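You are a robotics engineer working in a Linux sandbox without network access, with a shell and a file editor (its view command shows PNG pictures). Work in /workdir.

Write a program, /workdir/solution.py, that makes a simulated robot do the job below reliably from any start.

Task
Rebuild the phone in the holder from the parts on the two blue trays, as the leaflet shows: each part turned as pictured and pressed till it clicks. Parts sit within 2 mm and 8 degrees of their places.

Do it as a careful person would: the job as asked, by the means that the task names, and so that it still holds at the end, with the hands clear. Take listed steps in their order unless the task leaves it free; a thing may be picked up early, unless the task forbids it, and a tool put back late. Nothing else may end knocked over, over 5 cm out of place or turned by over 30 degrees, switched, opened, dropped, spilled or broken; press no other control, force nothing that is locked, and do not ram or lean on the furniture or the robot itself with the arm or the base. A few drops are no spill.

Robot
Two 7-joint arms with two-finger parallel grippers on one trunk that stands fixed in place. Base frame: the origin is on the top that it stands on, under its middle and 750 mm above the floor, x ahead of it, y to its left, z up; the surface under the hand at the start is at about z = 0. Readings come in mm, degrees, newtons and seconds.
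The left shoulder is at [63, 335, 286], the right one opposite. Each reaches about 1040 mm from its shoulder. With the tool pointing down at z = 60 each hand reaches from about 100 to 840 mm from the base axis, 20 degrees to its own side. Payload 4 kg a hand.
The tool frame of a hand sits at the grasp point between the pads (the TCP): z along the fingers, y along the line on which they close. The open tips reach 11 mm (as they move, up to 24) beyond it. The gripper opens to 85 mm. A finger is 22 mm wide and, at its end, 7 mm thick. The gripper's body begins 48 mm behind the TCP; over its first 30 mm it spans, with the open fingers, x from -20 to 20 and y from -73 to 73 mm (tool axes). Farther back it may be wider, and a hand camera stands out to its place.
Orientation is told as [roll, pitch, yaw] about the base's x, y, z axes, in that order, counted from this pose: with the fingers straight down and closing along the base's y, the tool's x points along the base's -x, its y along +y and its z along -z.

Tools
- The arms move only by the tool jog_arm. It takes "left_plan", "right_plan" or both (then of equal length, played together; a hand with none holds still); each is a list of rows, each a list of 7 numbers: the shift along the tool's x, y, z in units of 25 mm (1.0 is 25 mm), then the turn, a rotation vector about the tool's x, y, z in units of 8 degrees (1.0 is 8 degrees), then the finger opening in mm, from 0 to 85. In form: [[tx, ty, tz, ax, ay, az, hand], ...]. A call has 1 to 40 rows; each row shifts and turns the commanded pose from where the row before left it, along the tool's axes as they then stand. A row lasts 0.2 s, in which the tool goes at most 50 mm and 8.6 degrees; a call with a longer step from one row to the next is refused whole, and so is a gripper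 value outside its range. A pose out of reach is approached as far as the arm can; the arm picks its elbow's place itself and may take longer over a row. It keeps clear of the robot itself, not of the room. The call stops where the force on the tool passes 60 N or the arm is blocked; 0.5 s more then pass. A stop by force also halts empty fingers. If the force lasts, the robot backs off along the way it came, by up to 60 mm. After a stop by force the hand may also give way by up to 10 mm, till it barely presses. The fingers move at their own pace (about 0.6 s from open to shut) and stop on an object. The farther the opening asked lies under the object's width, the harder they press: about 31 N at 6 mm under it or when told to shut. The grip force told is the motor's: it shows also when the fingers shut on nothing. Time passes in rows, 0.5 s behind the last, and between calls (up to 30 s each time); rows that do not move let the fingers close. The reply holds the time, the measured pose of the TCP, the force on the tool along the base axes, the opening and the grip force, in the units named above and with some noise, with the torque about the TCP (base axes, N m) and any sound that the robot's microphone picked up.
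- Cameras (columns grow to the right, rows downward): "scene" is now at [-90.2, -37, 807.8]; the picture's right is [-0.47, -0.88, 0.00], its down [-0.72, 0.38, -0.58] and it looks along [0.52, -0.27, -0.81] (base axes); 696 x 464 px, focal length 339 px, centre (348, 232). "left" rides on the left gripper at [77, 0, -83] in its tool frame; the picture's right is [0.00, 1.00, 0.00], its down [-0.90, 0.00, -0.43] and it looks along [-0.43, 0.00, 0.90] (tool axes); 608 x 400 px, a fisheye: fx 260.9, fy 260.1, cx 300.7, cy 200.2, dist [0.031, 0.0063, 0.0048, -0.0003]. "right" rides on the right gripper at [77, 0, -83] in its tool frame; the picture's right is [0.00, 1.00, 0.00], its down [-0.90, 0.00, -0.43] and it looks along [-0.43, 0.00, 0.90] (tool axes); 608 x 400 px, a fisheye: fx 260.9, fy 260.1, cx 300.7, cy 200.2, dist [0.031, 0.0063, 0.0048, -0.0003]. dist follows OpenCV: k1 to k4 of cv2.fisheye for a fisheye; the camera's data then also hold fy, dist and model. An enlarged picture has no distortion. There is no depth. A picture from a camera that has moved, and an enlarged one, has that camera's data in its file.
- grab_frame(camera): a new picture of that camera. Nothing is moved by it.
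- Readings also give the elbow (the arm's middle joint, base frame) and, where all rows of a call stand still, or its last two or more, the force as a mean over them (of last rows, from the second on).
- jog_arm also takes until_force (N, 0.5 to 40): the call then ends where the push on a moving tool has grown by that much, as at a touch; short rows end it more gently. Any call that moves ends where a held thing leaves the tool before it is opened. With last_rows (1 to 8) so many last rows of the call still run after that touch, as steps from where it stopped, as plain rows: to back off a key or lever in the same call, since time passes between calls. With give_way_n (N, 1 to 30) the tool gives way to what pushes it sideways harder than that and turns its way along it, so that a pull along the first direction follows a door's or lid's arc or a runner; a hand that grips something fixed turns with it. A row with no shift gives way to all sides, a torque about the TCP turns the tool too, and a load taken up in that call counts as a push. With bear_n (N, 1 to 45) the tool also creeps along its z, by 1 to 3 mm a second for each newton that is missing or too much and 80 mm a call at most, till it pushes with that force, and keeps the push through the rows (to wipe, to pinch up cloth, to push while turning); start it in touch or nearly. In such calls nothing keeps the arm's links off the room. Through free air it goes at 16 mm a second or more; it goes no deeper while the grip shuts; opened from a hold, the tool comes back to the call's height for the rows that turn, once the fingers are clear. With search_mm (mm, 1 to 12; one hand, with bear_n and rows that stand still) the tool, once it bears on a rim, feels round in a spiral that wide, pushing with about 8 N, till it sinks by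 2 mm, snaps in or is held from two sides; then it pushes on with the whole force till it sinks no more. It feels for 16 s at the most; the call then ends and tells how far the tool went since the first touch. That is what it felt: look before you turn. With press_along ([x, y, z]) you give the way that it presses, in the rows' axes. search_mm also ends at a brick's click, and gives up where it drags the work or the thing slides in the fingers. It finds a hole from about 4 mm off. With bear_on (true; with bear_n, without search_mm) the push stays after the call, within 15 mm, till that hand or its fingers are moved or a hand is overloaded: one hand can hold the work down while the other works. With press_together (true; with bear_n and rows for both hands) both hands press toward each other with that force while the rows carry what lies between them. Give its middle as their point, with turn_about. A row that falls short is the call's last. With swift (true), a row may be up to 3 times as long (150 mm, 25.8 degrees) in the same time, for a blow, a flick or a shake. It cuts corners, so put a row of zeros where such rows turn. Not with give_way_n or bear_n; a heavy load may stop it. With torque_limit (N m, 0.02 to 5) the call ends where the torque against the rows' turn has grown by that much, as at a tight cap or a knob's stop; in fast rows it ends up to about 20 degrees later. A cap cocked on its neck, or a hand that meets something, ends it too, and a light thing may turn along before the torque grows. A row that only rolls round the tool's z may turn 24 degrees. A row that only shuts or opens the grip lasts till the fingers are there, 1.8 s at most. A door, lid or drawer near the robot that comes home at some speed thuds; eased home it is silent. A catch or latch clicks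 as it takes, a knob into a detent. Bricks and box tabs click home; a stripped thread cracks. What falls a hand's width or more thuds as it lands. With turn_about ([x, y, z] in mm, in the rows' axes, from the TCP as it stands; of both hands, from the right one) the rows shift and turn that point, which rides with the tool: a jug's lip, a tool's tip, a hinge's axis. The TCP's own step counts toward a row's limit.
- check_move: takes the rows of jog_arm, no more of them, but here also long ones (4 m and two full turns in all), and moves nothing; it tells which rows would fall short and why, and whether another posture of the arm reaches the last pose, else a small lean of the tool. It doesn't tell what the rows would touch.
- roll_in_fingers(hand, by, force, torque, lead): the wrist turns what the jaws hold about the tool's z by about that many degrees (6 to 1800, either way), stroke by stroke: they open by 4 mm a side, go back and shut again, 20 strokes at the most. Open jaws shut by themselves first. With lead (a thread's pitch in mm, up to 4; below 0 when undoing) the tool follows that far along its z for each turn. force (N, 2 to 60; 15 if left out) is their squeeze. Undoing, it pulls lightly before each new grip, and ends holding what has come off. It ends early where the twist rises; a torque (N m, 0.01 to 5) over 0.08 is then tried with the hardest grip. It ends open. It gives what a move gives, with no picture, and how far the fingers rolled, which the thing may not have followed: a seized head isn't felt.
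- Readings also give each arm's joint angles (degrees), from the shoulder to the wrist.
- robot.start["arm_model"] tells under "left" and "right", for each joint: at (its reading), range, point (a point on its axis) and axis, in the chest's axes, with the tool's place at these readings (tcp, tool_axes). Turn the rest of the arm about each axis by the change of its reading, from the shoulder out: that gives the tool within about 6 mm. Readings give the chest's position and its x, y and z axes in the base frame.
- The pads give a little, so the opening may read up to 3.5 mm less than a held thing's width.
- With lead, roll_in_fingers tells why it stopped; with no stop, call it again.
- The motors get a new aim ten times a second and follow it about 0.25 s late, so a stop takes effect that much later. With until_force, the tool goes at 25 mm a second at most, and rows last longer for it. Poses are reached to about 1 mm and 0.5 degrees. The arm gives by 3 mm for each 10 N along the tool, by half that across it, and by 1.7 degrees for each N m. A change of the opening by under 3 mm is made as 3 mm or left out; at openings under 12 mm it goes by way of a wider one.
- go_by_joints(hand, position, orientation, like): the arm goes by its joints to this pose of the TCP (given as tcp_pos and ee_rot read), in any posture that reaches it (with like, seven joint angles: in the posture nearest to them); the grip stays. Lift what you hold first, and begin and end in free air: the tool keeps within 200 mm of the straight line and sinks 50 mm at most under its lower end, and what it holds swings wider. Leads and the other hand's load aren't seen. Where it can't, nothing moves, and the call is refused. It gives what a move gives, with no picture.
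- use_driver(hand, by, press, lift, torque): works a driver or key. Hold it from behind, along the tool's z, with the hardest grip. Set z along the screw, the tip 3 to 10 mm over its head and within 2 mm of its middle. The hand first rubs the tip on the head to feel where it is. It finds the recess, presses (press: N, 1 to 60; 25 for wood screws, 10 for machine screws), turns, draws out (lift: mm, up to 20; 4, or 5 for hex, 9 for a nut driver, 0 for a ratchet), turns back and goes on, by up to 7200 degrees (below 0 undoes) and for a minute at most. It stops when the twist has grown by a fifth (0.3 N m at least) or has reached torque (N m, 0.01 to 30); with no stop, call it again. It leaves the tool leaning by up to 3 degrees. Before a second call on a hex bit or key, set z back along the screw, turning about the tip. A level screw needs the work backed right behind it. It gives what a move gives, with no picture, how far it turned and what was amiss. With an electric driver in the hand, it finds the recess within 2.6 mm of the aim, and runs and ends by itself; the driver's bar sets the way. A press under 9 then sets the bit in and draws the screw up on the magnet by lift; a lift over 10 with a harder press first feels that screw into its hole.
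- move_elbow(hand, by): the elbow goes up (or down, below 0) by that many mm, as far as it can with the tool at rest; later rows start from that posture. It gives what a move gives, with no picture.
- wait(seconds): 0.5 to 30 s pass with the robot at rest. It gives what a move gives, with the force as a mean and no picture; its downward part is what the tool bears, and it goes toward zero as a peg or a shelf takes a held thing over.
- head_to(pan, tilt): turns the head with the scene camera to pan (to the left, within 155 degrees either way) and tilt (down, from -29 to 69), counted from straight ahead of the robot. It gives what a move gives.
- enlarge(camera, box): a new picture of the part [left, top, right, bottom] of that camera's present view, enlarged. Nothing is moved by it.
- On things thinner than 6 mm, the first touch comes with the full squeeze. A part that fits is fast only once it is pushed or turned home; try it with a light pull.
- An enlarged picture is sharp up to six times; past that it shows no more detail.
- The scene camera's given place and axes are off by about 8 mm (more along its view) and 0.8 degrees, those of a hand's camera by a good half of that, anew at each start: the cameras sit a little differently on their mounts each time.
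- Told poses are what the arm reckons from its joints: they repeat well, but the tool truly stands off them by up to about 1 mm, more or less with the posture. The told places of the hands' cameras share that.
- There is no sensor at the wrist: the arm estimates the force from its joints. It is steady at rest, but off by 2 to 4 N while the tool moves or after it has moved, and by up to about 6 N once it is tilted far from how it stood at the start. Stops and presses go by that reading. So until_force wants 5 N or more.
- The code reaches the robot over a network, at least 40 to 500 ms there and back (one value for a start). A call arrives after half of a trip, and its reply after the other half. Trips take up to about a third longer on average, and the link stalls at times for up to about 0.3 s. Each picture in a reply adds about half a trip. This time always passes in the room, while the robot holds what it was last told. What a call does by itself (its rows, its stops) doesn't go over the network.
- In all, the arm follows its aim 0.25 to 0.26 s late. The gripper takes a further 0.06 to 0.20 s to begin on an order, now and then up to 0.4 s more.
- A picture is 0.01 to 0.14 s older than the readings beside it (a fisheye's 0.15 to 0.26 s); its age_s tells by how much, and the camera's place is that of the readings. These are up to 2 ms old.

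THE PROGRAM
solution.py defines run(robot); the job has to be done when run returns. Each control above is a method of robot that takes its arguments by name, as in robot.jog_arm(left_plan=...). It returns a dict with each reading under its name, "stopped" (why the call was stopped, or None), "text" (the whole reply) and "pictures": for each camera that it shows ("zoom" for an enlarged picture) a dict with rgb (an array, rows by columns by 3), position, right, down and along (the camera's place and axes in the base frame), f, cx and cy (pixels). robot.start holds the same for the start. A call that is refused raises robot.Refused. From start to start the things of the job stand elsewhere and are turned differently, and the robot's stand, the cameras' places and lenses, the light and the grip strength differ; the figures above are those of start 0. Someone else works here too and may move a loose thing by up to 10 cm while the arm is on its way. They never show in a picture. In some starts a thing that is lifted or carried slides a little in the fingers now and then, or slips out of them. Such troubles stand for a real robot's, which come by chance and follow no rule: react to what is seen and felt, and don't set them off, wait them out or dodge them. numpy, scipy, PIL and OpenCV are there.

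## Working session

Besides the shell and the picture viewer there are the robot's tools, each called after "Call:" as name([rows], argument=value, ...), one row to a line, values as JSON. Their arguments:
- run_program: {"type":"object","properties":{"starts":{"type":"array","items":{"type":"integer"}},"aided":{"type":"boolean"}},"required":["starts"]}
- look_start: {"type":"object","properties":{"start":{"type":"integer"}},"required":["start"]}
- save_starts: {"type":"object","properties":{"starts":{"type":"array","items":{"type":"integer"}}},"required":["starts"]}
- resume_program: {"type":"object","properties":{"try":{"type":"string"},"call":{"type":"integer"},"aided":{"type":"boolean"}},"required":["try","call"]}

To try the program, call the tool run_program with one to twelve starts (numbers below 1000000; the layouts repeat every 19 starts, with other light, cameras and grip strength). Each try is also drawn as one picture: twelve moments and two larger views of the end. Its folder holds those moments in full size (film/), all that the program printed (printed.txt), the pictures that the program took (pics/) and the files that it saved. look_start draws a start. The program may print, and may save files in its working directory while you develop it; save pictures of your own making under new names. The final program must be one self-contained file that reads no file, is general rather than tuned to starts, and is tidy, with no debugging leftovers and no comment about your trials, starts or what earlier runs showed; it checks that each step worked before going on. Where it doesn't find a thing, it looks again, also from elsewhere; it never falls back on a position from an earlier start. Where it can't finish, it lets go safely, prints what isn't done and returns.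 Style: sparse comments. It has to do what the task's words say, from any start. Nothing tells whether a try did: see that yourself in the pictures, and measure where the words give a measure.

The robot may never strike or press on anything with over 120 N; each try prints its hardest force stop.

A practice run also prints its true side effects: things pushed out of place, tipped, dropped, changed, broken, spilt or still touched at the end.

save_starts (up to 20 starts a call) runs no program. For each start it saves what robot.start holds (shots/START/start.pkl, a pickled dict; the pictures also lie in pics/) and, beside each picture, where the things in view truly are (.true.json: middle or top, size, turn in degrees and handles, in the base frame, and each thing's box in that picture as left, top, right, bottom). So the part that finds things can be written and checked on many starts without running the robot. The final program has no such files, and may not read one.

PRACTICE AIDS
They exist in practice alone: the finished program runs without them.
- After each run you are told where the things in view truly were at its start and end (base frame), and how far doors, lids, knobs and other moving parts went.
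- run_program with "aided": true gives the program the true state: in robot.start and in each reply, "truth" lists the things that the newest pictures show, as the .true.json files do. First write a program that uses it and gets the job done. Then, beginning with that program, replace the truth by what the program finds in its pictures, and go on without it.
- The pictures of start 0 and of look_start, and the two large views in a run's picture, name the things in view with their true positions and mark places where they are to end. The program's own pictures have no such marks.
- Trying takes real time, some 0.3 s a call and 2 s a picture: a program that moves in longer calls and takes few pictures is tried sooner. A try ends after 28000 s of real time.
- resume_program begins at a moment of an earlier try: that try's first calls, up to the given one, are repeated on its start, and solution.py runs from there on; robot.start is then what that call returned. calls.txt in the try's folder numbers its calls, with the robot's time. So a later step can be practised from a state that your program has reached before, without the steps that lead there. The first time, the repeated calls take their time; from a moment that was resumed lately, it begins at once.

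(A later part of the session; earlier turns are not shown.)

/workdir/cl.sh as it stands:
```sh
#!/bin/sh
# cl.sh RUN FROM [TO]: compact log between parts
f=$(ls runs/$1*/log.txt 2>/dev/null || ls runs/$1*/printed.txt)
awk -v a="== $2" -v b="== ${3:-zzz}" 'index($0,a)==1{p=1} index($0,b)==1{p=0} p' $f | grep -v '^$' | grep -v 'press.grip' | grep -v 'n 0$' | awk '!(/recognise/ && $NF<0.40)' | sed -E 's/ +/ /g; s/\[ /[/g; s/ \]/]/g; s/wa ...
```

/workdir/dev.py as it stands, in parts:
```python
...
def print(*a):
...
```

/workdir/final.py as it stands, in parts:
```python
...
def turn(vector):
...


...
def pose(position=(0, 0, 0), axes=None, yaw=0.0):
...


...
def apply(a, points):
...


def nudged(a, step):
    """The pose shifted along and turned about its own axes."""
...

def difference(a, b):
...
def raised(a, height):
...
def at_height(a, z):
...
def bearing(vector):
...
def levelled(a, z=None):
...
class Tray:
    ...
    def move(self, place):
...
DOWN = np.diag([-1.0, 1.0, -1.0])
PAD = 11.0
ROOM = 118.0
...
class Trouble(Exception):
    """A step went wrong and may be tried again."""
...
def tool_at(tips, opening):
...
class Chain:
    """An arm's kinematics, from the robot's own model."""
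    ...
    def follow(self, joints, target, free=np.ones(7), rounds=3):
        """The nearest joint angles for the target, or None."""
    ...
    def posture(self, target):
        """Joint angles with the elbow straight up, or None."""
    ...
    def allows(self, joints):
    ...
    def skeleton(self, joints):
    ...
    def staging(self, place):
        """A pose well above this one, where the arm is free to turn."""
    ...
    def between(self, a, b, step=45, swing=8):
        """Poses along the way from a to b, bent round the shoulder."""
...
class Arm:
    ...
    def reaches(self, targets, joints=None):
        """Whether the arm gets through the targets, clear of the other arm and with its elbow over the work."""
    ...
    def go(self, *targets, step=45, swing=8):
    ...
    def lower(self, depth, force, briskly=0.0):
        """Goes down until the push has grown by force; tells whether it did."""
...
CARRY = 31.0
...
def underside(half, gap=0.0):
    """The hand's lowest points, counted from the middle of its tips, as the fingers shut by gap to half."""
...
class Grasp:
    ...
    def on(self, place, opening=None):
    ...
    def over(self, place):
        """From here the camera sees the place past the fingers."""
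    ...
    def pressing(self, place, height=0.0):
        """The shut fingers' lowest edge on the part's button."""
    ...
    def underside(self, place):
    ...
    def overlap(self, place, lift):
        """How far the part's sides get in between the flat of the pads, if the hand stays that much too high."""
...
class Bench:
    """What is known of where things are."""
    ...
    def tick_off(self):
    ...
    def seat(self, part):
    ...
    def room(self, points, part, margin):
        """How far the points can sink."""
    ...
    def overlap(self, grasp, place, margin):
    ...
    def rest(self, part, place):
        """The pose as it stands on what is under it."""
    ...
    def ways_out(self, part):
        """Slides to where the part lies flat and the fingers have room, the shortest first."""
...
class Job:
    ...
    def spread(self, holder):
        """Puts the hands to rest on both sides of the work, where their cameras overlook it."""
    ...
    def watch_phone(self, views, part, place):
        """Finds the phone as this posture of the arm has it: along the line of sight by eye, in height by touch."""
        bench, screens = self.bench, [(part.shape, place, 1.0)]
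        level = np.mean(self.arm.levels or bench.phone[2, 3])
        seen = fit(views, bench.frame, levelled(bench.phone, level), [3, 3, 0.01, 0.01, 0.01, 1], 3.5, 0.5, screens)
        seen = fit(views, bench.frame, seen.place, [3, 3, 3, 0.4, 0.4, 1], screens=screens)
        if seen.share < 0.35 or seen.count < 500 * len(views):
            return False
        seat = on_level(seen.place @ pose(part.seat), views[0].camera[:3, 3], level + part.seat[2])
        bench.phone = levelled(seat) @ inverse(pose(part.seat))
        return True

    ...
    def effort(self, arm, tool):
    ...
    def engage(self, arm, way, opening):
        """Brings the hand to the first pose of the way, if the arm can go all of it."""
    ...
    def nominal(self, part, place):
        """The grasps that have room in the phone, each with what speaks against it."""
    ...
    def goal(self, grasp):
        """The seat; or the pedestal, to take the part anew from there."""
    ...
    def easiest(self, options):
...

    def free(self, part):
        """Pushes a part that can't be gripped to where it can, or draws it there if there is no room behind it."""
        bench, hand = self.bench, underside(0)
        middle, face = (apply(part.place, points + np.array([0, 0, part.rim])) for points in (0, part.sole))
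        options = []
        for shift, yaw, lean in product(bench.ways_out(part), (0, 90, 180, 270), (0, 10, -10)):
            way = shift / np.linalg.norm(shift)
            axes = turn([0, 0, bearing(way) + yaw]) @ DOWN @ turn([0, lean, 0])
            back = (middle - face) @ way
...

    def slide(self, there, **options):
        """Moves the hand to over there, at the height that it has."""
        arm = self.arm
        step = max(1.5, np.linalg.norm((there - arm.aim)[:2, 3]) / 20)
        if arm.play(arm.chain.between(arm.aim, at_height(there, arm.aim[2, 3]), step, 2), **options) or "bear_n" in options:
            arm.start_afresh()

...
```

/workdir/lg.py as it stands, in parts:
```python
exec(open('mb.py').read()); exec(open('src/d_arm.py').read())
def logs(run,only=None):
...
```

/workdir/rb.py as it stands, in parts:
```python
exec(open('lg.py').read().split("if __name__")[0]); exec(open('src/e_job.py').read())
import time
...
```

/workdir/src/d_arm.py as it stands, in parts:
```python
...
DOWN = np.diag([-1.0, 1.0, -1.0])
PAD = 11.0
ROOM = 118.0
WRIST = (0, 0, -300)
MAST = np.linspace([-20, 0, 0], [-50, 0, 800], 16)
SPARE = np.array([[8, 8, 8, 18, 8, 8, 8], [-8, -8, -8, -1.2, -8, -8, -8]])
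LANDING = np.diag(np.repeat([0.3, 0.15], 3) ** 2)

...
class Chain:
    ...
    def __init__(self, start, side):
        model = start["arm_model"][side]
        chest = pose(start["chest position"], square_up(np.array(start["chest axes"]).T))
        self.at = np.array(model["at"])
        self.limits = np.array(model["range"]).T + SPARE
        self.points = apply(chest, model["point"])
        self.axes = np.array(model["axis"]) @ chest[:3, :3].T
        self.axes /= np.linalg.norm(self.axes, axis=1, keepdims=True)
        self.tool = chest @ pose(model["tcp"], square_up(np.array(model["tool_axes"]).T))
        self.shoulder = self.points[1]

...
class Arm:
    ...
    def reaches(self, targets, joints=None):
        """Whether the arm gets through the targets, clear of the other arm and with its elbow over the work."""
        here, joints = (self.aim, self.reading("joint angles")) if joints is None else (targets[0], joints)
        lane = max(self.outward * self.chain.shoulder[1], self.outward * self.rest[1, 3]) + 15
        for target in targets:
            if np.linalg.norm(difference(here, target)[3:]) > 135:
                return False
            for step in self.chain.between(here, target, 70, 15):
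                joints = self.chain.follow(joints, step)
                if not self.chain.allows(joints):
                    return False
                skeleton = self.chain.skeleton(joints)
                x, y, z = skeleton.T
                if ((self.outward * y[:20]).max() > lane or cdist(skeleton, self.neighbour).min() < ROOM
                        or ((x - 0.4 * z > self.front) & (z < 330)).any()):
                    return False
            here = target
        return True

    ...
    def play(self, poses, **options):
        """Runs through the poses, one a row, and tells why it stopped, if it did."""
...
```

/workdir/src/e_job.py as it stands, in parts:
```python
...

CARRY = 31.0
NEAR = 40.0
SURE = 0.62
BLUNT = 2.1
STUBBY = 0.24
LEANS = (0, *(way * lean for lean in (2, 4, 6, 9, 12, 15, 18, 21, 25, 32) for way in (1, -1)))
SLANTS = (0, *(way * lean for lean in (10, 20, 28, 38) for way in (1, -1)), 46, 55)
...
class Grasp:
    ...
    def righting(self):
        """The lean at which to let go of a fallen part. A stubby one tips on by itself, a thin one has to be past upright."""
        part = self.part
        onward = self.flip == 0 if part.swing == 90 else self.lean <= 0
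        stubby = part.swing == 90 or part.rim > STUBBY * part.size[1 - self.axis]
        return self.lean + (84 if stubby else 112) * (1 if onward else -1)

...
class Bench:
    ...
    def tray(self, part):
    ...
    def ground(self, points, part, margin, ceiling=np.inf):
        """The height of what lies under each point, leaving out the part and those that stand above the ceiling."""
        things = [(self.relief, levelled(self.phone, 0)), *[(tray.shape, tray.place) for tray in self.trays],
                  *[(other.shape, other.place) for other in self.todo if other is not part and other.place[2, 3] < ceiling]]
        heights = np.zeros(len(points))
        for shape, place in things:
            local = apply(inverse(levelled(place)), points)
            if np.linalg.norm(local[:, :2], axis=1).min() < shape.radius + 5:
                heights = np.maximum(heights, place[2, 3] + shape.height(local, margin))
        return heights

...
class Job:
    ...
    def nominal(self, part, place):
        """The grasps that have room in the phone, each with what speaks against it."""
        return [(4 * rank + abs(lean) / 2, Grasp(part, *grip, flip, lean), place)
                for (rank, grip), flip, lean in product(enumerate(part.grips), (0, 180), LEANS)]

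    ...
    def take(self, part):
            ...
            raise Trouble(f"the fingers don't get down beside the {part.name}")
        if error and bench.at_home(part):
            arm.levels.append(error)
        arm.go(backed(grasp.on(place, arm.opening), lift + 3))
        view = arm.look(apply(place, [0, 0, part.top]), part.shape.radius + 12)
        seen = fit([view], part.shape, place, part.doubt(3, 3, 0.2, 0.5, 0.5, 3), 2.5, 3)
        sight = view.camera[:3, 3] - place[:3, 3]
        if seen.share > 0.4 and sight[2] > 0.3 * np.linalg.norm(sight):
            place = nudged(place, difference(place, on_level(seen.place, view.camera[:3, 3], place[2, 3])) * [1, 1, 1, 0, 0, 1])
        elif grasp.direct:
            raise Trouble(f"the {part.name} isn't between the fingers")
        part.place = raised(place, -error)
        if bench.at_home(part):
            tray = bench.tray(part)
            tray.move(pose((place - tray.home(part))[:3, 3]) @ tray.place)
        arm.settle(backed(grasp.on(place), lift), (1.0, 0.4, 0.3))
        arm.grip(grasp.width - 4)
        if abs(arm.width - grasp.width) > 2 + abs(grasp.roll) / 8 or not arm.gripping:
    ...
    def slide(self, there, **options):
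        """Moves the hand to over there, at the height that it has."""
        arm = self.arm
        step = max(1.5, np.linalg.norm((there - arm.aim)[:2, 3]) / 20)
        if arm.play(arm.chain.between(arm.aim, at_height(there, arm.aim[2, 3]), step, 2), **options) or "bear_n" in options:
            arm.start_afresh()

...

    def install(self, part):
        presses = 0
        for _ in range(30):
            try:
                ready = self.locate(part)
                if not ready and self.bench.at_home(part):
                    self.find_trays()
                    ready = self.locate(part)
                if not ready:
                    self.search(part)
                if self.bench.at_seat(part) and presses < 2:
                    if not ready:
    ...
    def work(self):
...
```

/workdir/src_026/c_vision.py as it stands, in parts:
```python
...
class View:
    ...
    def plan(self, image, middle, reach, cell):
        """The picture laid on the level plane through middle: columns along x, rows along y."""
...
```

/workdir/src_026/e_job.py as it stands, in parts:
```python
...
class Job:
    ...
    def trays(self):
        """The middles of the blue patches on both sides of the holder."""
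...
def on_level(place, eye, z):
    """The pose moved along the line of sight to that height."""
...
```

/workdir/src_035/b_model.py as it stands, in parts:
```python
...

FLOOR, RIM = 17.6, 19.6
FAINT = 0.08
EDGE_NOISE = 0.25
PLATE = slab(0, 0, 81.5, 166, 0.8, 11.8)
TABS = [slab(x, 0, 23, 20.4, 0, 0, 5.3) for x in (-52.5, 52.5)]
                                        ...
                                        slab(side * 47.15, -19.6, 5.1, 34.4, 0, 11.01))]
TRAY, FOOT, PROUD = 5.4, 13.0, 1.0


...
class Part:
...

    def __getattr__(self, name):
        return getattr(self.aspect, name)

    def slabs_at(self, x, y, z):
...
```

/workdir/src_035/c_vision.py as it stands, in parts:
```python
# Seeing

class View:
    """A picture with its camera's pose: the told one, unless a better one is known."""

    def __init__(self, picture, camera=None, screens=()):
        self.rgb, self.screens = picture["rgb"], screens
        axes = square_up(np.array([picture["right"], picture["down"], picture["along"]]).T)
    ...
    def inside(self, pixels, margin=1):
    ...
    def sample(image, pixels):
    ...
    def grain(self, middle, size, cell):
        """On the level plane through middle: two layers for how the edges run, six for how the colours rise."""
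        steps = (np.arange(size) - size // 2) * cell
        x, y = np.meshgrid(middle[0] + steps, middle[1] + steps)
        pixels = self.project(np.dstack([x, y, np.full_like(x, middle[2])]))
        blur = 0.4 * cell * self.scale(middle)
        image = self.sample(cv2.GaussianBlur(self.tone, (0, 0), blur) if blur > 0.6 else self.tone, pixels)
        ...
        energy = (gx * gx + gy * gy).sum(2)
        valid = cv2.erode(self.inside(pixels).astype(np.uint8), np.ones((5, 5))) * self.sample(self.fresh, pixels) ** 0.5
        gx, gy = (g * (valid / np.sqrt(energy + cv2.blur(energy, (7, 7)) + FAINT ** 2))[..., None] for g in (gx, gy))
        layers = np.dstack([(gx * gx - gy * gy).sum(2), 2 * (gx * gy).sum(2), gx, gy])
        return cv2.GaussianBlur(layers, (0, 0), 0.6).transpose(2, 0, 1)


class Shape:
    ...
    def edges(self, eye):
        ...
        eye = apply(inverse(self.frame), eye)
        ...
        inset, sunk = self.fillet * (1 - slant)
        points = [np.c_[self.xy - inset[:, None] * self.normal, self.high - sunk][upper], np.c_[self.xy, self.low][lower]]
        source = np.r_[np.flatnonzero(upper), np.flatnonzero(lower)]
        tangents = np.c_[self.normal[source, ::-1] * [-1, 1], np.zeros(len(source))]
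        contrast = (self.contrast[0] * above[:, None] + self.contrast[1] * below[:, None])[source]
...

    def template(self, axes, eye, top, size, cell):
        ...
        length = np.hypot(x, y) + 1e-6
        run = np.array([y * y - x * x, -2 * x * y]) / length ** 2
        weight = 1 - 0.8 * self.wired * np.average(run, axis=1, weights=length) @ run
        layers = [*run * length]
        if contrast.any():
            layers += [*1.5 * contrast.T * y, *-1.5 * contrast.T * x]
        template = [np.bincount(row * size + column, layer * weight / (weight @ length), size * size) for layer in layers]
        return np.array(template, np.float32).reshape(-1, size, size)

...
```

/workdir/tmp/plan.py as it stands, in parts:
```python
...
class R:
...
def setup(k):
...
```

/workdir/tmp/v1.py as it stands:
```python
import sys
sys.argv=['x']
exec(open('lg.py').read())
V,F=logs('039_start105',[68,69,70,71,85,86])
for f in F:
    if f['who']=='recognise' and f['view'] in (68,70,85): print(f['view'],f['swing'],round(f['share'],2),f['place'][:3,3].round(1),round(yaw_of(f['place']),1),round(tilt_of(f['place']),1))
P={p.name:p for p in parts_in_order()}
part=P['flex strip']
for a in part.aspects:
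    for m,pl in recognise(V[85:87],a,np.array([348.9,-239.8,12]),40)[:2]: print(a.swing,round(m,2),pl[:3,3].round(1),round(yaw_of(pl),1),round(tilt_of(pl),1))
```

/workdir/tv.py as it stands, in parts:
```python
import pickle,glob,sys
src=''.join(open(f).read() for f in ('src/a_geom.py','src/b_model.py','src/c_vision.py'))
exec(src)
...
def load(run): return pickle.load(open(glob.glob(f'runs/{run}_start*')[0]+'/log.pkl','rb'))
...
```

```bash
cd /workdir; cat > tmp/v2.py <<'E'
__name__='x'; exec(open('tmp/plan.py').read())
np.set_printoptions(precision=1,suppress=True,linewidth=200)
for k in (9,104):
    r=R(k); b=Bench(); j=r.job=Job(r,b); b.phone=pose((298,-50,-1),yaw=-90); j.spread(b.phone)
    b.trays[0].move(pose((206,96,0),yaw=-75)); b.trays[1].move(pose((243.3,-295.2,0),yaw=-104.9))
    while len(b.todo)>1: b.tick_off()
    p=b.todo[0]; print(k,p.place[:3,3],[a.chain.shoulder for a in j.arms])
    for cost,g,place in j.nominal(p,p.place):
        ov=b.overlap(g,place,2); goal=j.goal(g); res=[]
        for arm in j.arms:
            start,end=(g.on(at_height(at,CARRY)) for at in (place,goal))
            way=[g.over(place),g.on(raised(place,-3)),start,*arm.chain.between(start,end,500,100)[:-1],end,g.on(goal),g.over(goal)]
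            st=arm.chain.staging(way[0]); q=arm.chain.posture(st)
            if not arm.chain.allows(q): res.append(f'posture {q}'); continue
            n=0
            while n<len(way) and arm.reaches([st]+way[:n+1],q): n+=1
            res.append(f'{n}/{len(way)}')
        if ov>0.2: print(g.flip,g.lean,round(ov,2),res)
E
python tmp/v2.py
```

```text
9 [ 227.1 -371.6   13. ] [array([ 61.5, 334.9, 285.8]), array([  56.6, -334.3,  285.8])]
0 0 3.3 ['0/6', 'posture [-13.8   4.    0.  132.    0.   44.  178.8]']
0 2 3.48 ['0/6', 'posture [-13.9   4.    0.  132.   -0.   46.  179. ]']
0 -2 3.48 ['0/6', 'posture [-13.6   3.9   0.  132.1   0.1  42.  178.6]']
0 4 3.66 ['0/6', 'posture [-14.1   4.1   0.  132.   -0.1  47.8 179.2]']
0 -4 3.66 ['0/6', 'posture [-13.4   4.    0.  132.2   0.2  39.8 178.4]']
0 6 3.83 ['0/6', 'posture [-14.2   4.3   0.  132.1  -0.1  49.6 179.3]']
0 -6 3.83 ['0/6', 'posture [-13.2   4.1   0.  132.4   0.3  37.6 178.1]']
0 9 3.65 ['0/6', 'posture [-14.3   4.7   0.  132.2  -0.1  52.1 179.5]']
0 -9 3.65 ['0/6', 'posture [-12.8   4.3   0.  132.7   0.6  34.  177.5]']
0 12 3.74 ['0/6', 'posture [-14.5   5.1   0.  132.5  -0.1  54.4 179.6]']
0 -12 3.74 ['0/6', 'posture [-12.4   4.6   0.  133.1   1.1  30.3 176.6]']
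0 15 3.81 ['0/6', 'posture [-14.6   5.9   0.  132.7  -0.1  56.5 179.7]']
0 -15 3.81 ['0/6', 'posture [-11.7   5.1   0.  133.6   1.9  26.4 175.2]']
0 18 3.04 ['0/6', 'posture [-14.6   8.3   0.  130.8  -0.1  58.8 179.7]']
0 -18 3.04 ['0/6', 'posture [-10.9   5.7   0.  134.2   3.3  22.2 173.1]']
0 21 2.94 ['0/6', 'posture [-14.6  10.8   0.  129.   -0.2  61.2 179.8]']
0 -21 2.94 ['0/6', 'posture [ -9.7   6.4   0.  134.8   6.2  17.9 169.2]']
0 25 2.86 ['0/6', 'posture [-14.7  14.3   0.  126.3  -0.1  64.3 179.8]']
0 -25 2.86 ['0/6', '0/6']
0 32 3.6 ['0/6', 'posture [-14.7  20.3   0.  121.8  -0.1  69.9 179.8]']
0 -32 3.6 ['0/6', '0/6']
180 0 3.3 ['0/6', '0/6']
180 2 3.48 ['0/6', '0/6']
180 -2 3.48 ['0/6', '0/6']
180 4 3.66 ['0/6', '0/6']
180 -4 3.66 ['0/6', '0/6']
180 6 3.83 ['0/6', '0/6']
180 -6 3.83 ['0/6', '0/6']
180 9 3.65 ['0/6', '0/6']
180 -9 3.65 ['0/6', '0/6']
180 12 3.74 ['0/6', '0/6']
180 -12 3.74 ['0/6', '1/6']
180 15 3.81 ['0/6', '0/6']
180 -15 3.81 ['0/6', '6/6']
180 18 3.04 ['0/6', '0/6']
180 -18 3.04 ['0/6', '6/6']
180 21 2.94 ['0/6', '0/6']
180 -21 2.94 ['0/6', '1/6']
180 25 2.86 ['0/6', '0/6']
180 -25 2.86 ['0/6', '1/6']
180 32 3.6 ['0/6', '0/6']
180 -32 3.6 ['0/6', '0/6']
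104 [ 227.1 -371.6   13. ] [array([ 61.7, 335. , 286. ]), array([  55.8, -326.7,  286. ])]
0 0 3.3 ['0/6', 'posture [-14.5   3.7   0.  132.4   0.   44.  179.6]']
0 2 3.48 ['0/6', 'posture [-14.6   3.7   0.  132.3  -0.   45.9 179.6]']
0 -2 3.48 ['0/6', 'posture [-14.5   3.7   0.  132.4   0.   41.9 179.6]']
0 4 3.66 ['0/6', 'posture [-14.6   3.9   0.  132.4  -0.   47.8 179.7]']
0 -4 3.66 ['0/6', 'posture [-14.5   3.7   0.  132.6   0.1  39.8 179.6]']
0 6 3.83 ['0/6', 'posture [-14.6   4.    0.  132.4  -0.   49.6 179.7]']
0 -6 3.83 ['0/6', 'posture [-14.5   3.8   0.  132.7   0.1  37.5 179.5]']
0 9 3.65 ['0/6', 'posture [-14.6   4.4   0.  132.6  -0.1  52.  179.7]']
0 -9 3.65 ['0/6', 'posture [-14.5   4.    0.  133.    0.1  34.  179.4]']
0 12 3.74 ['0/6', 'posture [-14.6   4.8   0.  132.8  -0.1  54.3 179.7]']
0 -12 3.74 ['0/6', 'posture [-14.4   4.3   0.  133.4   0.2  30.2 179.3]']
0 15 3.81 ['0/6', 'posture [-14.6   5.9   0.  132.6  -0.1  56.5 179.7]']
0 -15 3.81 ['0/6', 'posture [-14.4   4.8   0.  133.9   0.3  26.3 179.2]']
0 18 3.04 ['0/6', 'posture [-14.6   8.4   0.  130.8  -0.1  58.8 179.8]']
0 -18 3.04 ['0/6', 'posture [-14.3   5.4   0.  134.5   0.5  22.1 178.9]']
0 21 2.94 ['0/6', 'posture [-14.6  10.8   0.  128.9  -0.2  61.2 179.9]']
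0 -21 2.94 ['0/6', 'posture [-14.2   6.2   0.  135.1   0.9  17.7 178.5]']
0 25 2.86 ['0/6', 'posture [-14.7  14.4   0.  126.3  -0.1  64.3 179.9]']
0 -25 2.86 ['0/6', 'posture [-14.    7.4   0.  136.1   2.   11.5 177.2]']
0 32 3.6 ['0/6', 'posture [-14.7  20.4   0.  121.7  -0.1  69.9 179.8]']
0 -32 3.6 ['0/6', '0/6']
180 0 3.3 ['0/6', '0/6']
180 2 3.48 ['0/6', '0/6']
180 -2 3.48 ['0/6', '0/6']
180 4 3.66 ['0/6', '0/6']
180 -4 3.66 ['0/6', '0/6']
180 6 3.83 ['0/6', '0/6']
180 -6 3.83 ['0/6', '0/6']
180 9 3.65 ['0/6', '0/6']
180 -9 3.65 ['0/6', '0/6']
180 12 3.74 ['0/6', '0/6']
180 -12 3.74 ['0/6', '1/6']
180 15 3.81 ['0/6', '0/6']
180 -15 3.81 ['0/6', '6/6']
180 18 3.04 ['0/6', '0/6']
180 -18 3.04 ['0/6', '6/6']
180 21 2.94 ['0/6', '0/6']
180 -21 2.94 ['0/6', '1/6']
180 25 2.86 ['0/6', '0/6']
180 -25 2.86 ['0/6', '1/6']
180 32 3.6 ['0/6', '0/6']
180 -32 3.6 ['0/6', '0/6']
```

```bash
cd /workdir; cat > tmp/v3.py <<'E'
__name__='x'; exec(open('tmp/plan.py').read())
np.set_printoptions(precision=1,suppress=True,linewidth=200)
def why(self,targets,joints):
    here=targets[0]; lane = max(self.outward * self.chain.shoulder[1], self.outward * self.rest[1, 3]) + 15
    for n,target in enumerate(targets):
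        if np.linalg.norm(difference(here, target)[3:]) > 135: return f'{n} spin'
        for step in self.chain.between(here, target, 70, 15):
            joints = self.chain.follow(joints, step)
            if not self.chain.allows(joints): return f'{n} limit {joints}'
            sk = self.chain.skeleton(joints); x,y,z=sk.T
            if (self.outward * y[:20]).max() > lane: return f'{n} lane {(self.outward * y[:20]).max()-lane:.0f}'
            if cdist(sk, self.neighbour).min() < ROOM: return f'{n} room {cdist(sk, self.neighbour).min():.0f}'
            if ((x - 0.4 * z > self.front) & (z < 330)).any(): return f'{n} front {((x - 0.4 * z - self.front) * (z < 330)).max():.0f}'
        here=target
    return 'ok'
if sys.argv[0].endswith('v3.py'):
    r=R(104); b=Bench(); j=r.job=Job(r,b); b.phone=pose((298,-50,-1),yaw=-90); j.spread(b.phone)
    b.trays[0].move(pose((206,96,0),yaw=-75)); b.trays[1].move(pose((243.3,-295.2,0),yaw=-104.9))
    while len(b.todo)>1: b.tick_off()
    p=b.todo[0]; print([a.chain.limits for a in j.arms][1])
    for shift in (0,30,-30):
      for lean in (0,-6,-9,-12,-15,-18,-21,-25):
        g=Grasp(p,0,shift,180,lean); place=p.place
        ov=b.overlap(g,place,2); goal=j.goal(g); res=[]
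        for arm in j.arms:
            start,end=(g.on(at_height(at,CARRY)) for at in (place,goal))
            way=[g.over(place),g.on(raised(place,-3)),start,*arm.chain.between(start,end,500,100)[:-1],end,g.on(goal),g.over(goal)]
            st=arm.chain.staging(way[0]); q=arm.chain.posture(st)
            res.append(why(arm,[st]+way,q) if arm.chain.allows(q) else f'posture {q}')
        print(shift,g.lean,round(ov,2),res)
E
python tmp/v3.py; grep mounts runs/042_start104/log.txt
```

```text
[[-167.  -118.  -167.    20.  -167.  -109.  -167. ]
 [ 167.   118.   167.   143.8  167.   109.   167. ]]
0 0 3.3 ['0 room 102', '1 limit [-14.5  14.9  -0.1 153.4   0.2  11.7  -0.6]']
0 -6 3.83 ['1 limit None', '1 limit [-14.6  17.4  -0.  148.1  -0.1  20.5  -0.3]']
0 -9 3.65 ['1 limit None', '1 limit [-14.6  18.8   0.  145.6  -0.1  24.5  -0.3]']
0 -12 3.74 ['1 limit [ 72.4  72.    0.8  19.  -10.9  95.5 -57.6]', '2 limit [-14.6  31.    0.  145.5  -0.3  15.4  -0. ]']
0 -15 3.81 ['1 limit [ 71.4  74.8   0.8  13.2 -13.4 100.1 -57.6]', 'ok']
0 -18 3.04 ['1 limit None', 'ok']
0 -21 2.94 ['1 limit None', '2 lane 2']
0 -25 2.86 ['1 limit None', '2 lane 7']
30 0 3.3 ['1 limit None', '1 limit [-14.6  16.8  -0.  148.3   0.1  14.8  -0.5]']
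30 -6 3.76 ['1 limit [ 72.5  71.7   0.8  18.9  -5.8  92.7 -57.4]', '2 limit [-14.6  29.9   0.  145.6  -0.2  10.5  -0.1]']
30 -9 3.59 ['1 limit [ 71.4  74.6   0.9  12.7  -8.4  97.7 -57. ]', 'ok']
30 -12 3.61 ['1 limit None', 'ok']
30 -15 3.64 ['1 limit None', '2 lane 1']
30 -18 3.53 ['1 limit None', '2 lane 4']
30 -21 3.03 ['1 limit None', '2 lane 7']
30 -25 3.43 ['1 limit None', '1 lane 4']
-30 0 3.3 ['0 room 83', '1 limit [-14.6   5.1  -0.2 145.1   0.1  29.8  -0.5]']
-30 -6 3.62 ['0 room 104', '1 limit [-14.6  15.5  -0.1 153.2  -0.   17.3  -0.5]']
-30 -9 3.75 ['0 room 116', '1 limit [-14.6  17.   -0.1 150.7  -0.1  21.3  -0.4]']
-30 -12 3.87 ['1 limit None', '1 limit [-14.6  18.6  -0.  148.2  -0.1  25.1  -0.3]']
-30 -15 3.28 ['1 limit None', '1 limit [-14.6  20.4   0.  145.8  -0.2  28.8  -0.2]']
-30 -18 3.23 ['1 limit [ 72.3  72.4   0.7  19.7 -15.9  97.7 -57.9]', '2 limit [-14.5  32.9   0.1 145.6  -0.4  19.5   0.1]']
-30 -21 3.17 ['1 limit [ 71.3  75.    0.7  14.5 -18.4 101.9 -58.1]', 'ok']
-30 -25 3.06 ['1 limit None', '2 lane 3']
mounts [array([ 74.63,   1.42, -87.97]), array([ 74.87,  -2.44, -79.25])] phone [299.   -50.32  -1.76] yaw -90.0 tilt 0.0 trays ['[205.57  96.44   0.  ] yaw -75.3 tilt 0.0', '[ 244.2 -296.2    0. ] yaw -104.8 tilt 0.0']
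```

```bash
cd /workdir; python - <<'E'
p='src/d_arm.py'; s=open(p).read()
s=s.replace('''lane = max(self.outward * self.chain.shoulder[1], self.outward * self.rest[1, 3]) + 15''','''lane = max(self.outward * self.chain.shoulder[1] + 15, self.outward * self.rest[1, 3] + 80)''')
open(p,'w').write(s)
E
./build.sh dev.py; sed -i 's/lane = max(self.outward \* self.chain.shoulder\[1\], self.outward \* self.rest\[1, 3\]) + 15/lane = max(self.outward * self.chain.shoulder[1] + 15, self.outward * self.rest[1, 3] + 80)/' tmp/v3.py
cat > tmp/v4.py <<'E'
import sys; args=sys.argv[1:]; sys.argv=['x']
exec(open('tmp/v3.py').read())
from collections import Counter
def feasible(j,b,p,press=False,want=5):
    n=0; reasons=Counter(); first=None
    place=b.seat(p) if press else p.place
    for arm,g,_ in j.easiest(j.nominal(p,place)):
        if press: way=[g.over(place),g.pressing(place)]
        else:
            goal=j.goal(g); start,end=(g.on(at_height(at,CARRY)) for at in (place,goal))
            way=[g.over(place),g.on(raised(place,-3)),start,*arm.chain.between(start,end,500,100)[:-1],end,g.on(goal),g.over(goal)]
        st=arm.chain.staging(way[0]); q=arm.chain.posture(st)
        if not arm.chain.allows(q): continue
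        if not press and b.overlap(g,place,0.7)<0.4: continue
        w=why(arm,[st]+way,q); reasons[w.split()[1] if w!='ok' else w]+=1
        if w=='ok':
            n+=1; first=first or (arm.side[0],g.lean,g.shift)
            if n>=want: break
    return n,first,dict(reasons)
rng=np.random.default_rng(int(args[0]))
for k in map(int,args[1:]):
  for rep in range(2):
    r,j,b=setup(k); m=int(rng.integers(19)); st=pickle.load(open(f'shots/{m}/start.pkl','rb'))
    for a in j.arms: a.chain=Chain(st,a.side)
    j.spread(pose((*rng.uniform(-10,10,2),0))@b.phone); out=[]
    while b.todo:
        p=b.todo[0]
        for press in (0,1):
            n,first,re_=feasible(j,b,p,press)
            if n<4: out.append(f'{p.name}{"/press" if press else ""}:{n}{first}{re_}')
        b.tick_off()
    print(k,m,*out,flush=True)
E
(python tmp/v4.py 0 0 1 2 3 4 5 6 7 8 9 > tmp/v4a.txt &) ; timeout 560 python tmp/v4.py 1 10 11 12 13 14 15 16 17 18 > tmp/v4b.txt; sleep 5; cat tmp/v4a.txt tmp/v4b.txt; for k in 0 1 2 3 4 5 6 7 8; do python - <<E
import pickle,numpy as np
exec(open('final.py').read())
s=pickle.load(open('shots/$k/start.pkl','rb')); print([Chain(s,a).shoulder.round() for a in ('left','right')])
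E
done
```

```text
0 16
0 12
1 12
1 17
2 5
2 15
3 16
3 3
4 7
4 0
5 14
5 7
6 15
6 13
7 7
7 5
8 12
8 10
9 6
9 16
10 8
10 9
11 16
11 8
12 16
12 14
13 2
13 8
14 0
14 14
15 1
15 13
16 8
16 9
17 14
17 17
18 8
18 12
[array([ 63., 335., 286.]), array([  60., -335.,  286.])]
[array([ 60., 335., 286.]), array([  64., -334.,  286.])]
[array([ 56., 334., 286.]), array([  63., -335.,  286.])]
[array([ 64., 334., 286.]), array([  58., -335.,  286.])]
[array([ 64., 333., 286.]), array([  58., -335.,  286.])]
[array([ 63., 334., 286.]), array([  63., -335.,  286.])]
[array([ 61., 335., 286.]), array([  57., -334.,  286.])]
[array([ 60., 335., 286.]), array([  63., -335.,  286.])]
[array([ 56., 334., 286.]), array([  60., -336.,  286.])]
```

```bash
cd /workdir; ./cl.sh 042_start101 "front" "rear"; python sm.py 042_start97,042_start113
```

```text
== front camera
 grasp ('right', 1, 4, 0, 0, True, 'front camera') ov 1.10 [57. 40. -6. 95. 5. 46. -130.] 0.2s
 v10 locate d [0.09 0.44 -1.18 -0.02 -0. 0.39] z 11.82 s0.95 n 160
84 r take.lower tips [297.76 97.58 4.87] w 16.8 0.1 STOP 
 v11 take d [-0.91 0.05 0.05 0.02 0.04 -0.33] z 12.52 s0.94 n 160
87 r take.grip tips [297.86 98.38 13.8] w 10.0 19.1 
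 v12 lay d [0.21 0.01 0.43 0.76 -4.25 -0.56] z 32.51 s0.69 n 117
 v12 ph d [-0.48 -0.19 -0.23 -0.19 0.69 -0.05] z -0.61 s0.54 n 559
 v13 lay d [-0.06 -0.02 1.08 0.68 1.52 -0.62] z 25.25 s0.93 n 117
 v13 ph d [0.18 0.1 0.28 0.14 0.02 -0.05] z -0.10 s0.59 n 491
front camera: the phone isn't seen where it was; trying again
97 r let_go.lower tips [350.76 -74.66 19.3] w 10.0 19.1 STOP 
98 r let_go.grip tips [350.66 -74.76 19.34] w 15.2 0.0 
 OFF False [-0.24 0.2 0.07] level -0.39
SEARCH
 v14 ph d [0.07 0.09 -0.11 0.32 -0.27 -0.05] z -0.49 s0.65 n 2561
 INSPECT [350.48 -70.31] v14 0.67 s0 [351. -71. 19.] t1 | 0.32 s0 [349. -69. 18.] t18 | 0.32 s180 [351. -70. 23.] t7 23.5s
 FOUND s0 [350.59 -70.56 19.6] yaw -89.4 tilt 0.0
136 r press.lower tips [351.34 -69.84 21.86] w 0.0 23.1 STOP ['heard: snap']
97 shield can: !right row 16 (right hand): the held thing left the tool | v27 0.73 s0 | F[321 129 0] y-89 t0 | g(r,1,0,-10,0,) | g(r,1,0,0,0,D) | g(r,0,0,0,0,D) | SNAP
13 teal back cover: !right row 13 (right hand): the held thing left the tool | v72 0.80 s0 | F[356 -270 8] y-88 t8 | g(r,0,-20,-10,-8,) | g(r,0,0,0,0,D) | SNAP
```

```bash
cd /workdir; python - <<'E'
p='src/e_job.py'; s=open(p).read()
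s=s.replace('seen.count < 500 * len(views)','seen.count < 300 * len(views)')
old=s[s.index('    def free(self, part):'):s.index('    def slide(self')]
new='''    def shoves(self, part, shift, axes):
        """How the shut fingers can move a part by shift: push it from behind, or draw it by its top."""
        bench, hand, way = self.bench, underside(0), shift / np.linalg.norm(shift)
        middle, face = (apply(part.place, points + np.array([0, 0, part.rim])) for points in (0, part.sole))
        back = (middle - face) @ way
        behind = pose(middle - way * (back.max() + 3 + (7.2 if abs(way @ axes[:, 1]) > 0.5 else PAD)), axes)
        behind = raised(behind, -bench.room(apply(behind, hand), part, 1.5))
        lowest, run = apply(behind, hand), shift + 4 * way
        if (lowest[:, 2].min() < face[back > back.max() - 2, 2].mean() - 1.4
                and all(bench.room(lowest + step, part, 0) > -0.5 for step in np.linspace(0, run, 8))):
            yield "push", 0, behind, run
        above = pose(middle, axes)
        if bench.room(apply(above, hand), part, 1) > 0.5:
            yield "draw", 25, raised(above, face[:, 2].max() - apply(above, hand)[:, 2].min()), shift

    def free(self, part):
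        """Slides a part that can't be gripped to where it can."""
        options = []
        for shift, yaw, lean in product(self.bench.ways_out(part), (0, 90, 180, 270), (0, 10, -10)):
            axes = turn([0, 0, bearing(shift) + yaw]) @ DOWN @ turn([0, lean, 0])
            for (manner, cost, tips, run), arm in product(self.shoves(part, shift, axes), self.arms):
                kind = manner, round(bearing(shift) / 60)
                here = tool_at(raised(tips, 5), 0)
                cost += 30 * part.failures[kind] + np.linalg.norm(shift) / 3 + self.effort(arm, here)
                options.append((cost, arm, kind, shift, [at_height(here, 85), here, pose(run) @ here]))
        for _, arm, kind, shift, way in sorted(options, key=rank):
            if self.engage(arm, way, 0):
                break
        else:
            raise Trouble(f"the {part.name} lies where the fingers can't get at it")
        part.failures[kind] += 1
        arm.go(way[1], step=10)
        arm.lower(22, 6)
        self.slide(way[2], **({"bear_n": 8} if kind[0] == "draw" else {"until_force": 15}))
        part.place = pose(0.7 * shift) @ part.place
        arm.go(at_height(arm.aim, 70))

'''
s=s.replace(old,new)
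open(p,'w').write(s)
E
./build.sh; awk 'length>120{print FILENAME": "FNR": "length}' src/*.py; python -m pyflakes final.py 2>&1 | head; python -m pycodestyle --max-line-length=120 final.py 2>&1 | head
python - <<'E'
import ast,re,collections
src=open('/workdir/final.py').read(); t=ast.parse(src)
names=collections.Counter(re.findall(r'[A-Za-z_]\w*',src))
for n in ast.walk(t):
    if isinstance(n,(ast.FunctionDef,ast.ClassDef)) and names[n.name]<2: print('unused def',n.name)
    if isinstance(n,ast.Name) and isinstance(n.ctx,ast.Store) and names[n.id]<2: print('unused name',n.id)
    if isinstance(n,ast.Attribute) and isinstance(n.ctx,ast.Store) and names[n.attr]<2: print('unused attr',n.attr)
for f in ast.walk(t):
    if isinstance(f,ast.FunctionDef):
        st={n.id for n in ast.walk(f) if isinstance(n,ast.Name) and isinstance(n.ctx,ast.Store)}|{a.arg for a in f.args.args}
        ld={n.id for n in ast.walk(f) if isinstance(n,ast.Name) and isinstance(n.ctx,ast.Load)}
        if st-ld-{'_','self'}: print(f.name,st-ld-{'_','self'})
        sh=st&{x.name for x in t.body if isinstance(x,(ast.FunctionDef,ast.ClassDef))}
        if sh: print('shadow',f.name,sh)
E
```

```text
src/c_vision.py: 51: 121
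src/c_vision.py: 102: 122
src/c_vision.py: 129: 122
src/e_job.py: 51: 126
src/e_job.py: 123: 124
src/e_job.py: 491: 128
src/e_job.py: 619: 124
python3.13: No module named pyflakes
python3.13: No module named pycodestyle
unused def __getattr__
shadow template {'run'}
shadow nominal {'rank'}
shadow shoves {'run'}
shadow free {'run'}
```

```bash
cd /workdir; cat > tmp/st.py <<'E'
import sys,glob,re,numpy as np,collections
np.set_printoptions(precision=2,suppress=True,linewidth=200)
D=collections.defaultdict(lambda:collections.defaultdict(list))
num=lambda s:[float(x) for x in re.findall(r'-?\d+\.?\d*',s)]
for run in sys.argv[1:]:
  for f in sorted(glob.glob(f'runs/{run}*/log.txt')):
    for sec in open(f).read().split('\n== ')[1:]:
        L=sec.split('\n'); d=D[L[0]]; d['n'].append(f)
        offs=[num(l)[:3] for l in L if 'OFF True' in l]
        if offs: d['off'].append(offs[0])
        d['slide'].append(sum('press.slide' in l for l in L)); d['press'].append(sum('press.lower' in l for l in L)-d['slide'][-1]); d['lower'].append(sum('lay.lower' in l for l in L))
        d['trouble']+=[f[9:-8]+l.split(':',1)[1][:25]+l[-45:-14] for l in L if 'trying again' in l][:2]
        d['search'].append(sum(l=='SEARCH' for l in L))
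        for who in ('take','lay','locate'):
            s=[float(l.split('share')[1].split()[0]) for l in L if f' {who} d' in l]
            if s: d[who].append(s[0] if who!='lay' else min(s))
        ph=[num(l.split('share')[1]) for l in L if 'watch_phone d' in l]
        if ph: d['ph'].append(np.min(ph,0))
        g=[num(l.split(' w ')[1])[:2] for l in L if 'take.grip' in l]
        if g: d['grip'].append(g[0])
for k,d in D.items():
    o=np.array(d['off']); g=np.array(d['grip'])
    print(f"{k[:9]:9} n{len(d['n'])} max{np.abs(o).max(0)} mean{o.mean(0)} slides{sum(d['slide'])} press{max(d['press'])} lower{np.mean(d['lower']):.1f} search{sum(np.array(d['search'])>0)} shares",*[min(d[w]) for w in ('locate','take','lay')],'ph',np.min(d['ph'],0),'w',g[:,0].min(),g[:,0].max(),'f',g[:,1].min())
E
python tmp/st.py 035 039 042
```

```text
earpiece  n17 max[0.44 0.38 0.76] mean[-0.05 -0.19 -0.06] slides0 press1 lower1.2 search0 shares 0.87 0.86 0.57 ph [  0.48 724.  ] w 8.6 9.2 f 17.4
front cam n17 max[0.69 0.55 1.72] mean[0.01 0.21 0.36] slides0 press1 lower1.0 search1 shares 0.8 0.86 0.63 ph [  0.52 491.  ] w 9.9 10.1 f 15.8
rear came n17 max[0.57 0.54 0.58] mean[-0.05  0.13 -0.12] slides0 press2 lower1.1 search0 shares 0.73 0.78 0.75 ph [  0.58 769.  ] w 12.7 13.3 f 14.9
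main boar n17 max[0.3  0.5  1.36] mean[ 0.01 -0.18  0.04] slides0 press2 lower1.2 search1 shares 0.79 0.79 0.71 ph [  0.56 741.  ] w 51.8 52.1 f 17.0
shield ca n17 max[0.41 0.51 5.03] mean[ 0.04 -0.15 -0.  ] slides2 press2 lower1.2 search1 shares 0.77 0.81 0.38 ph [   0.48 1162.  ] w 23.9 24.1 f 16.1
charging  n17 max[0.45 0.7  2.5 ] mean[ 0.15 -0.29  0.3 ] slides1 press1 lower1.3 search0 shares 0.61 0.73 0.6 ph [  0.6 695. ] w 30.2 30.8 f 17.1
loudspeak n17 max[0.58 0.33 0.69] mean[-0.09  0.01  0.08] slides0 press2 lower1.1 search0 shares 0.8 0.9 0.82 ph [  0.53 640.  ] w 16.7 17.3 f 15.9
vibration n17 max[0.46 0.45 0.47] mean[ 0.01 -0.08 -0.01] slides0 press1 lower1.1 search0 shares 0.94 0.93 0.77 ph [  0.59 907.  ] w 10.8 11.2 f 16.1
sim reade n17 max[0.38 0.46 0.77] mean[ 0.09  0.   -0.04] slides0 press1 lower1.2 search0 shares 0.62 0.73 0.61 ph [   0.54 1313.  ] w 11.9 12.1 f 14.7
slim batt n17 max[1.06 1.77 0.96] mean[-0.15  0.32  0.25] slides1 press2 lower1.2 search1 shares 0.67 0.67 0.53 ph [0. 0.] w 39.9 40.1 f 15.8
flex stri n17 max[0.72 0.55 3.77] mean[-0.03 -0.26  0.13] slides7 press1 lower1.4 search2 shares 0.79 0.8 0.52 ph [0. 0.] w 11.9 12.4 f 14.9
port brac n16 max[0.57 0.82 1.58] mean[0.26 0.43 0.27] slides2 press1 lower1.0 search0 shares 0.75 0.73 0.64 ph [   0.51 1180.  ] w 29.9 30.1 f 15.8
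board cov n16 max[0.37 0.32 0.45] mean[0.07 0.   0.03] slides0 press2 lower1.1 search0 shares 0.79 0.84 0.73 ph [   0.47 1259.  ] w 30.8 51.2 f 16.8
teal back n16 max[0.41 0.73 0.47] mean[-0.08  0.27  0.02] slides0 press2 lower1.2 search2 shares 0.74 0.69 0.64 ph [0. 0.] w 59.8 60.1 f 17.5
```

```bash
cd /workdir; cp -r src src_042; python - <<'E'
def edit(p,pairs):
    s=open(p).read()
    for a,b in pairs:
        assert s.count(a)==1,(p,a,s.count(a))
        s=s.replace(a,b)
    open(p,'w').write(s)
edit('src/c_vision.py',[
('''        valid = cv2.erode(self.inside(pixels).astype(np.uint8), np.ones((5, 5))) * self.sample(self.fresh, pixels) ** 0.5
        gx, gy = (g * (valid / np.sqrt(energy + cv2.blur(energy, (7, 7)) + FAINT ** 2))[..., None] for g in (gx, gy))
''','''        valid = cv2.erode(self.inside(pixels).astype(np.uint8), np.ones((5, 5)))
        weight = valid * np.sqrt(self.sample(self.fresh, pixels) / (energy + cv2.blur(energy, (7, 7)) + FAINT ** 2))
        gx, gy = gx * weight[..., None], gy * weight[..., None]
'''),
('''        points = [np.c_[self.xy - inset[:, None] * self.normal, self.high - sunk][upper], np.c_[self.xy, self.low][lower]]
''','''        points = [np.c_[self.xy - inset[:, None] * self.normal, self.high - sunk][upper],
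                  np.c_[self.xy, self.low][lower]]
'''),
('''        run = np.array([y * y - x * x, -2 * x * y]) / length ** 2
        weight = 1 - 0.8 * self.wired * np.average(run, axis=1, weights=length) @ run
        layers = [*run * length]
''','''        course = np.array([y * y - x * x, -2 * x * y]) / length ** 2
        weight = 1 - 0.8 * self.wired * np.average(course, axis=1, weights=length) @ course
        weight /= weight @ length
        layers = [*course * length]
'''),
('''np.bincount(row * size + column, layer * weight / (weight @ length), size * size)''','''np.bincount(row * size + column, layer * weight, size * size)'''),
('''# Seeing

''','''# Seeing

FAINT = 0.08        # the step in tone that just shows as an edge
EDGE_NOISE = 0.25


'''),
])
edit('src/b_model.py',[
('''FLOOR, RIM = 17.6, 19.6
FAINT = 0.08
EDGE_NOISE = 0.25
''','''TRAY, FOOT, FLOOR, RIM = 5.4, 13.0, 17.6, 19.6     # heights: a tray, its pedestals, the phone's floor and its rim
PROUD = 1.0     # how high a part stands over its seat till it is pressed
'''),
('''TRAY, FOOT, PROUD = 5.4, 13.0, 1.0
''',''),
('''    def __getattr__(self, name):
        return''','''    def __getattr__(self, name):
        """Its size and shape are those of the aspect that it shows now."""
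        return'''),
])
edit('src/d_arm.py',[
('''PAD = 11.0
ROOM = 118.0
''','''PAD = 11.0      # half a finger's width
ROOM = 118.0    # kept between the arms' middle lines
'''),
('''SPARE = np.array([[8, 8, 8, 18, 8, 8, 8], [-8, -8, -8, -1.2, -8, -8, -8]])
''','''JOINT_MARGINS = np.array([[8, 8, 8, 18, 8, 8, 8], [-8, -8, -8, -1.2, -8, -8, -8]])
'''),
('''.T + SPARE''','''.T + JOINT_MARGINS'''),
('''        """Whether the arm gets through the targets, clear of the other arm and with its elbow over the work."""''','''        """Whether the arm gets through the targets, clear of the other arm, the wall and the leaflet."""'''),
])
edit('src/e_job.py',[
('''CARRY = 31.0
NEAR = 40.0
SURE = 0.62
BLUNT = 2.1
STUBBY = 0.24
''','''CARRY = 31.0    # parts are carried this low, so that one that slips doesn't fall far
NEAR = 40.0     # how far round a spot one look searches
SURE = 0.62     # the merit from which a find is beyond doubt
BLUNT = 2.1     # the rounded end of a fingertip, which doesn't grip
STUBBY = 0.24   # the ratio of height to width from which a part tips over by itself
'''),
('''        """The lean at which to let go of a fallen part. A stubby one tips on by itself, a thin one has to be past upright."""''','''        """The lean at which to let go of a fallen part; a thin one has to be past upright."""'''),
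('''        things = [(self.relief, levelled(self.phone, 0)), *[(tray.shape, tray.place) for tray in self.trays],
                  *[(other.shape, other.place) for other in self.todo if other is not part and other.place[2, 3] < ceiling]]
''','''        others = [other for other in self.todo if other is not part and other.place[2, 3] < ceiling]
        things = [(self.relief, levelled(self.phone, 0)), *((each.shape, each.place) for each in self.trays + others)]
'''),
('''            place = nudged(place, difference(place, on_level(seen.place, view.camera[:3, 3], place[2, 3])) * [1, 1, 1, 0, 0, 1])
''','''            off = difference(place, on_level(seen.place, view.camera[:3, 3], place[2, 3]))
            place = nudged(place, off * [1, 1, 1, 0, 0, 1])
'''),
('''        if arm.play(arm.chain.between(arm.aim, at_height(there, arm.aim[2, 3]), step, 2), **options) or "bear_n" in options:
''','''        stopped = arm.play(arm.chain.between(arm.aim, at_height(there, arm.aim[2, 3]), step, 2), **options)
        if stopped or "bear_n" in options:
'''),
('''        return [(4 * rank + abs(lean) / 2, Grasp(part, *grip, flip, lean), place)
                for (rank, grip), flip''','''        return [(4 * order + abs(lean) / 2, Grasp(part, *grip, flip, lean), place)
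                for (order, grip), flip'''),
('''        lowest, run = apply(behind, hand), shift + 4 * way''','''        lowest, stroke = apply(behind, hand), shift + 4 * way'''),
('''np.linspace(0, run, 8))):
            yield "push", 0, behind, run''','''np.linspace(0, stroke, 8))):
            yield "push", 0, behind, stroke'''),
('''for (manner, cost, tips, run), arm''','''for (manner, cost, tips, stroke), arm'''),
('''pose(run) @ here''','''pose(stroke) @ here'''),
('''    def install(self, part):
        presses = 0
''','''    def install(self, part):
        """Looks where the part is and takes the next step from there, till it has clicked."""
        presses = 0
'''),
])
E
./build.sh dev.py; awk 'length>120{print FILENAME": "FNR": "length}' src/*.py; python tmp/v1.py | tail -6; timeout 300 python tmp/plan.py 9 18; cat tmp/u5.py | head -40
```

```text
0 0.74 [ 353.  -208.6   -3. ] 175.8 2.5
0 0.2 [ 333.9 -186.1  -11.3] 85.7 17.0
180 0.84 [ 353.  -208.8   -1.3] -4.2 1.0
180 0.17 [ 309.5 -197.    -0.1] 83.9 3.2
90 0.08 [ 357.6 -244.3   13.5] 92.9 31.7
90 0.04 [ 384.3 -214.8   14. ] 90.0 6.3
9 [297. -49.] r0 r0 r0 r90 r90 r90 r0 r-90* r-90 r-90/2>r0 l90* l90 l90 r90/-15>r0 gap 122 mast 114 wall 170 t 7
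LIMIT [ 64.  73.  -1.  20.   1.  87. -68.] [ 371. -315.   81.]
18 [297. -99.] l0 l0 l0 l-90 l-90 l-90 l180 l90* l90/-2>l0 FAIL:slim batterylimit l90 l90 l90 r90 gap 186 mast 125 wall 170 t 6
__name__='x'; exec(open('tmp/plan.py').read())
rng=np.random.default_rng(int(sys.argv[1]))
def lower(self,depth,force,briskly=0): self.go(raised(self.aim,-depth)); return True
Arm.lower=lower
for n in range(int(sys.argv[2])):
    k=rng.integers(19); r,j,b=setup(k); idx=rng.choice([0,1,2,4,5,6,7,8,10,11,3,9])
    for _ in range(idx): b.todo[0].place=b.seat(b.todo[0]); b.tick_off()
    p=b.todo[0]; a,e=p.place[:3,3].copy(),b.seat(p)[:3,3]; p.aspect=p.aspects[rng.choice([1,1,len(p.aspects)-1])]
    for _ in range(200):
        pl=pose(a+(e-a)*rng.uniform(.1,.9)+rng.normal(0,12,3),yaw=rng.uniform(0,360)); h=b.ground(apply(pl,p.sole),p,.3)
        if np.ptp(h)<.5: break
    p.place=at_height(pl,h.max()); out=f'{k:2d} {p.name[:9]} s{p.swing} z{h.max():.0f}'; t=time.time()
    try:
        for step in range(2):
            if not j.plan_fetch(p):
                out+=f' nofetch ways {len(b.ways_out(p))}'; break
            g,arm=j.grasp,j.arm; arm.go(g.on(p.place)); held=inverse(arm.tcp)@p.place; t1=time.time()-t; n0=r.swings
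            rel=[]; og=arm.grip; arm.grip=lambda o:rel.append(arm.tcp); j.right(p,held); del arm.grip
            at=rel[0]@held; turned=np.degrees(np.arccos(at[2,2])); fall=apply(at,np.vstack([p.sole,p.sole+[0,0,p.top]]))[:,2].min()
            out+=f' | {arm.side[0]} ax{g.axis} lean {g.lean} want {abs(g.righting()-g.lean)} turn {turned:.0f} fall {fall:.0f} at {(at-b.phone)[:2,3]} {"*"*(r.swings-n0)} {t1:.0f}+{time.time()-t-t1:.0f}s'; t=time.time()
            if abs(g.righting()-g.lean)==88 and p.swing==180 and turned>75:
                p.aspect=p.aspects[2]; p.place=pose((*at[:2,3],0),yaw=bearing(-at[:2,2])+90)
            elif p.swing==180 and turned<95: p.place=levelled(at,0)
            else: break
    except Trouble as e: out+=' FAIL '+str(e)
    print(out,f'gap {r.gap:.0f} mast {r.mast:.0f}',flush=True)
```

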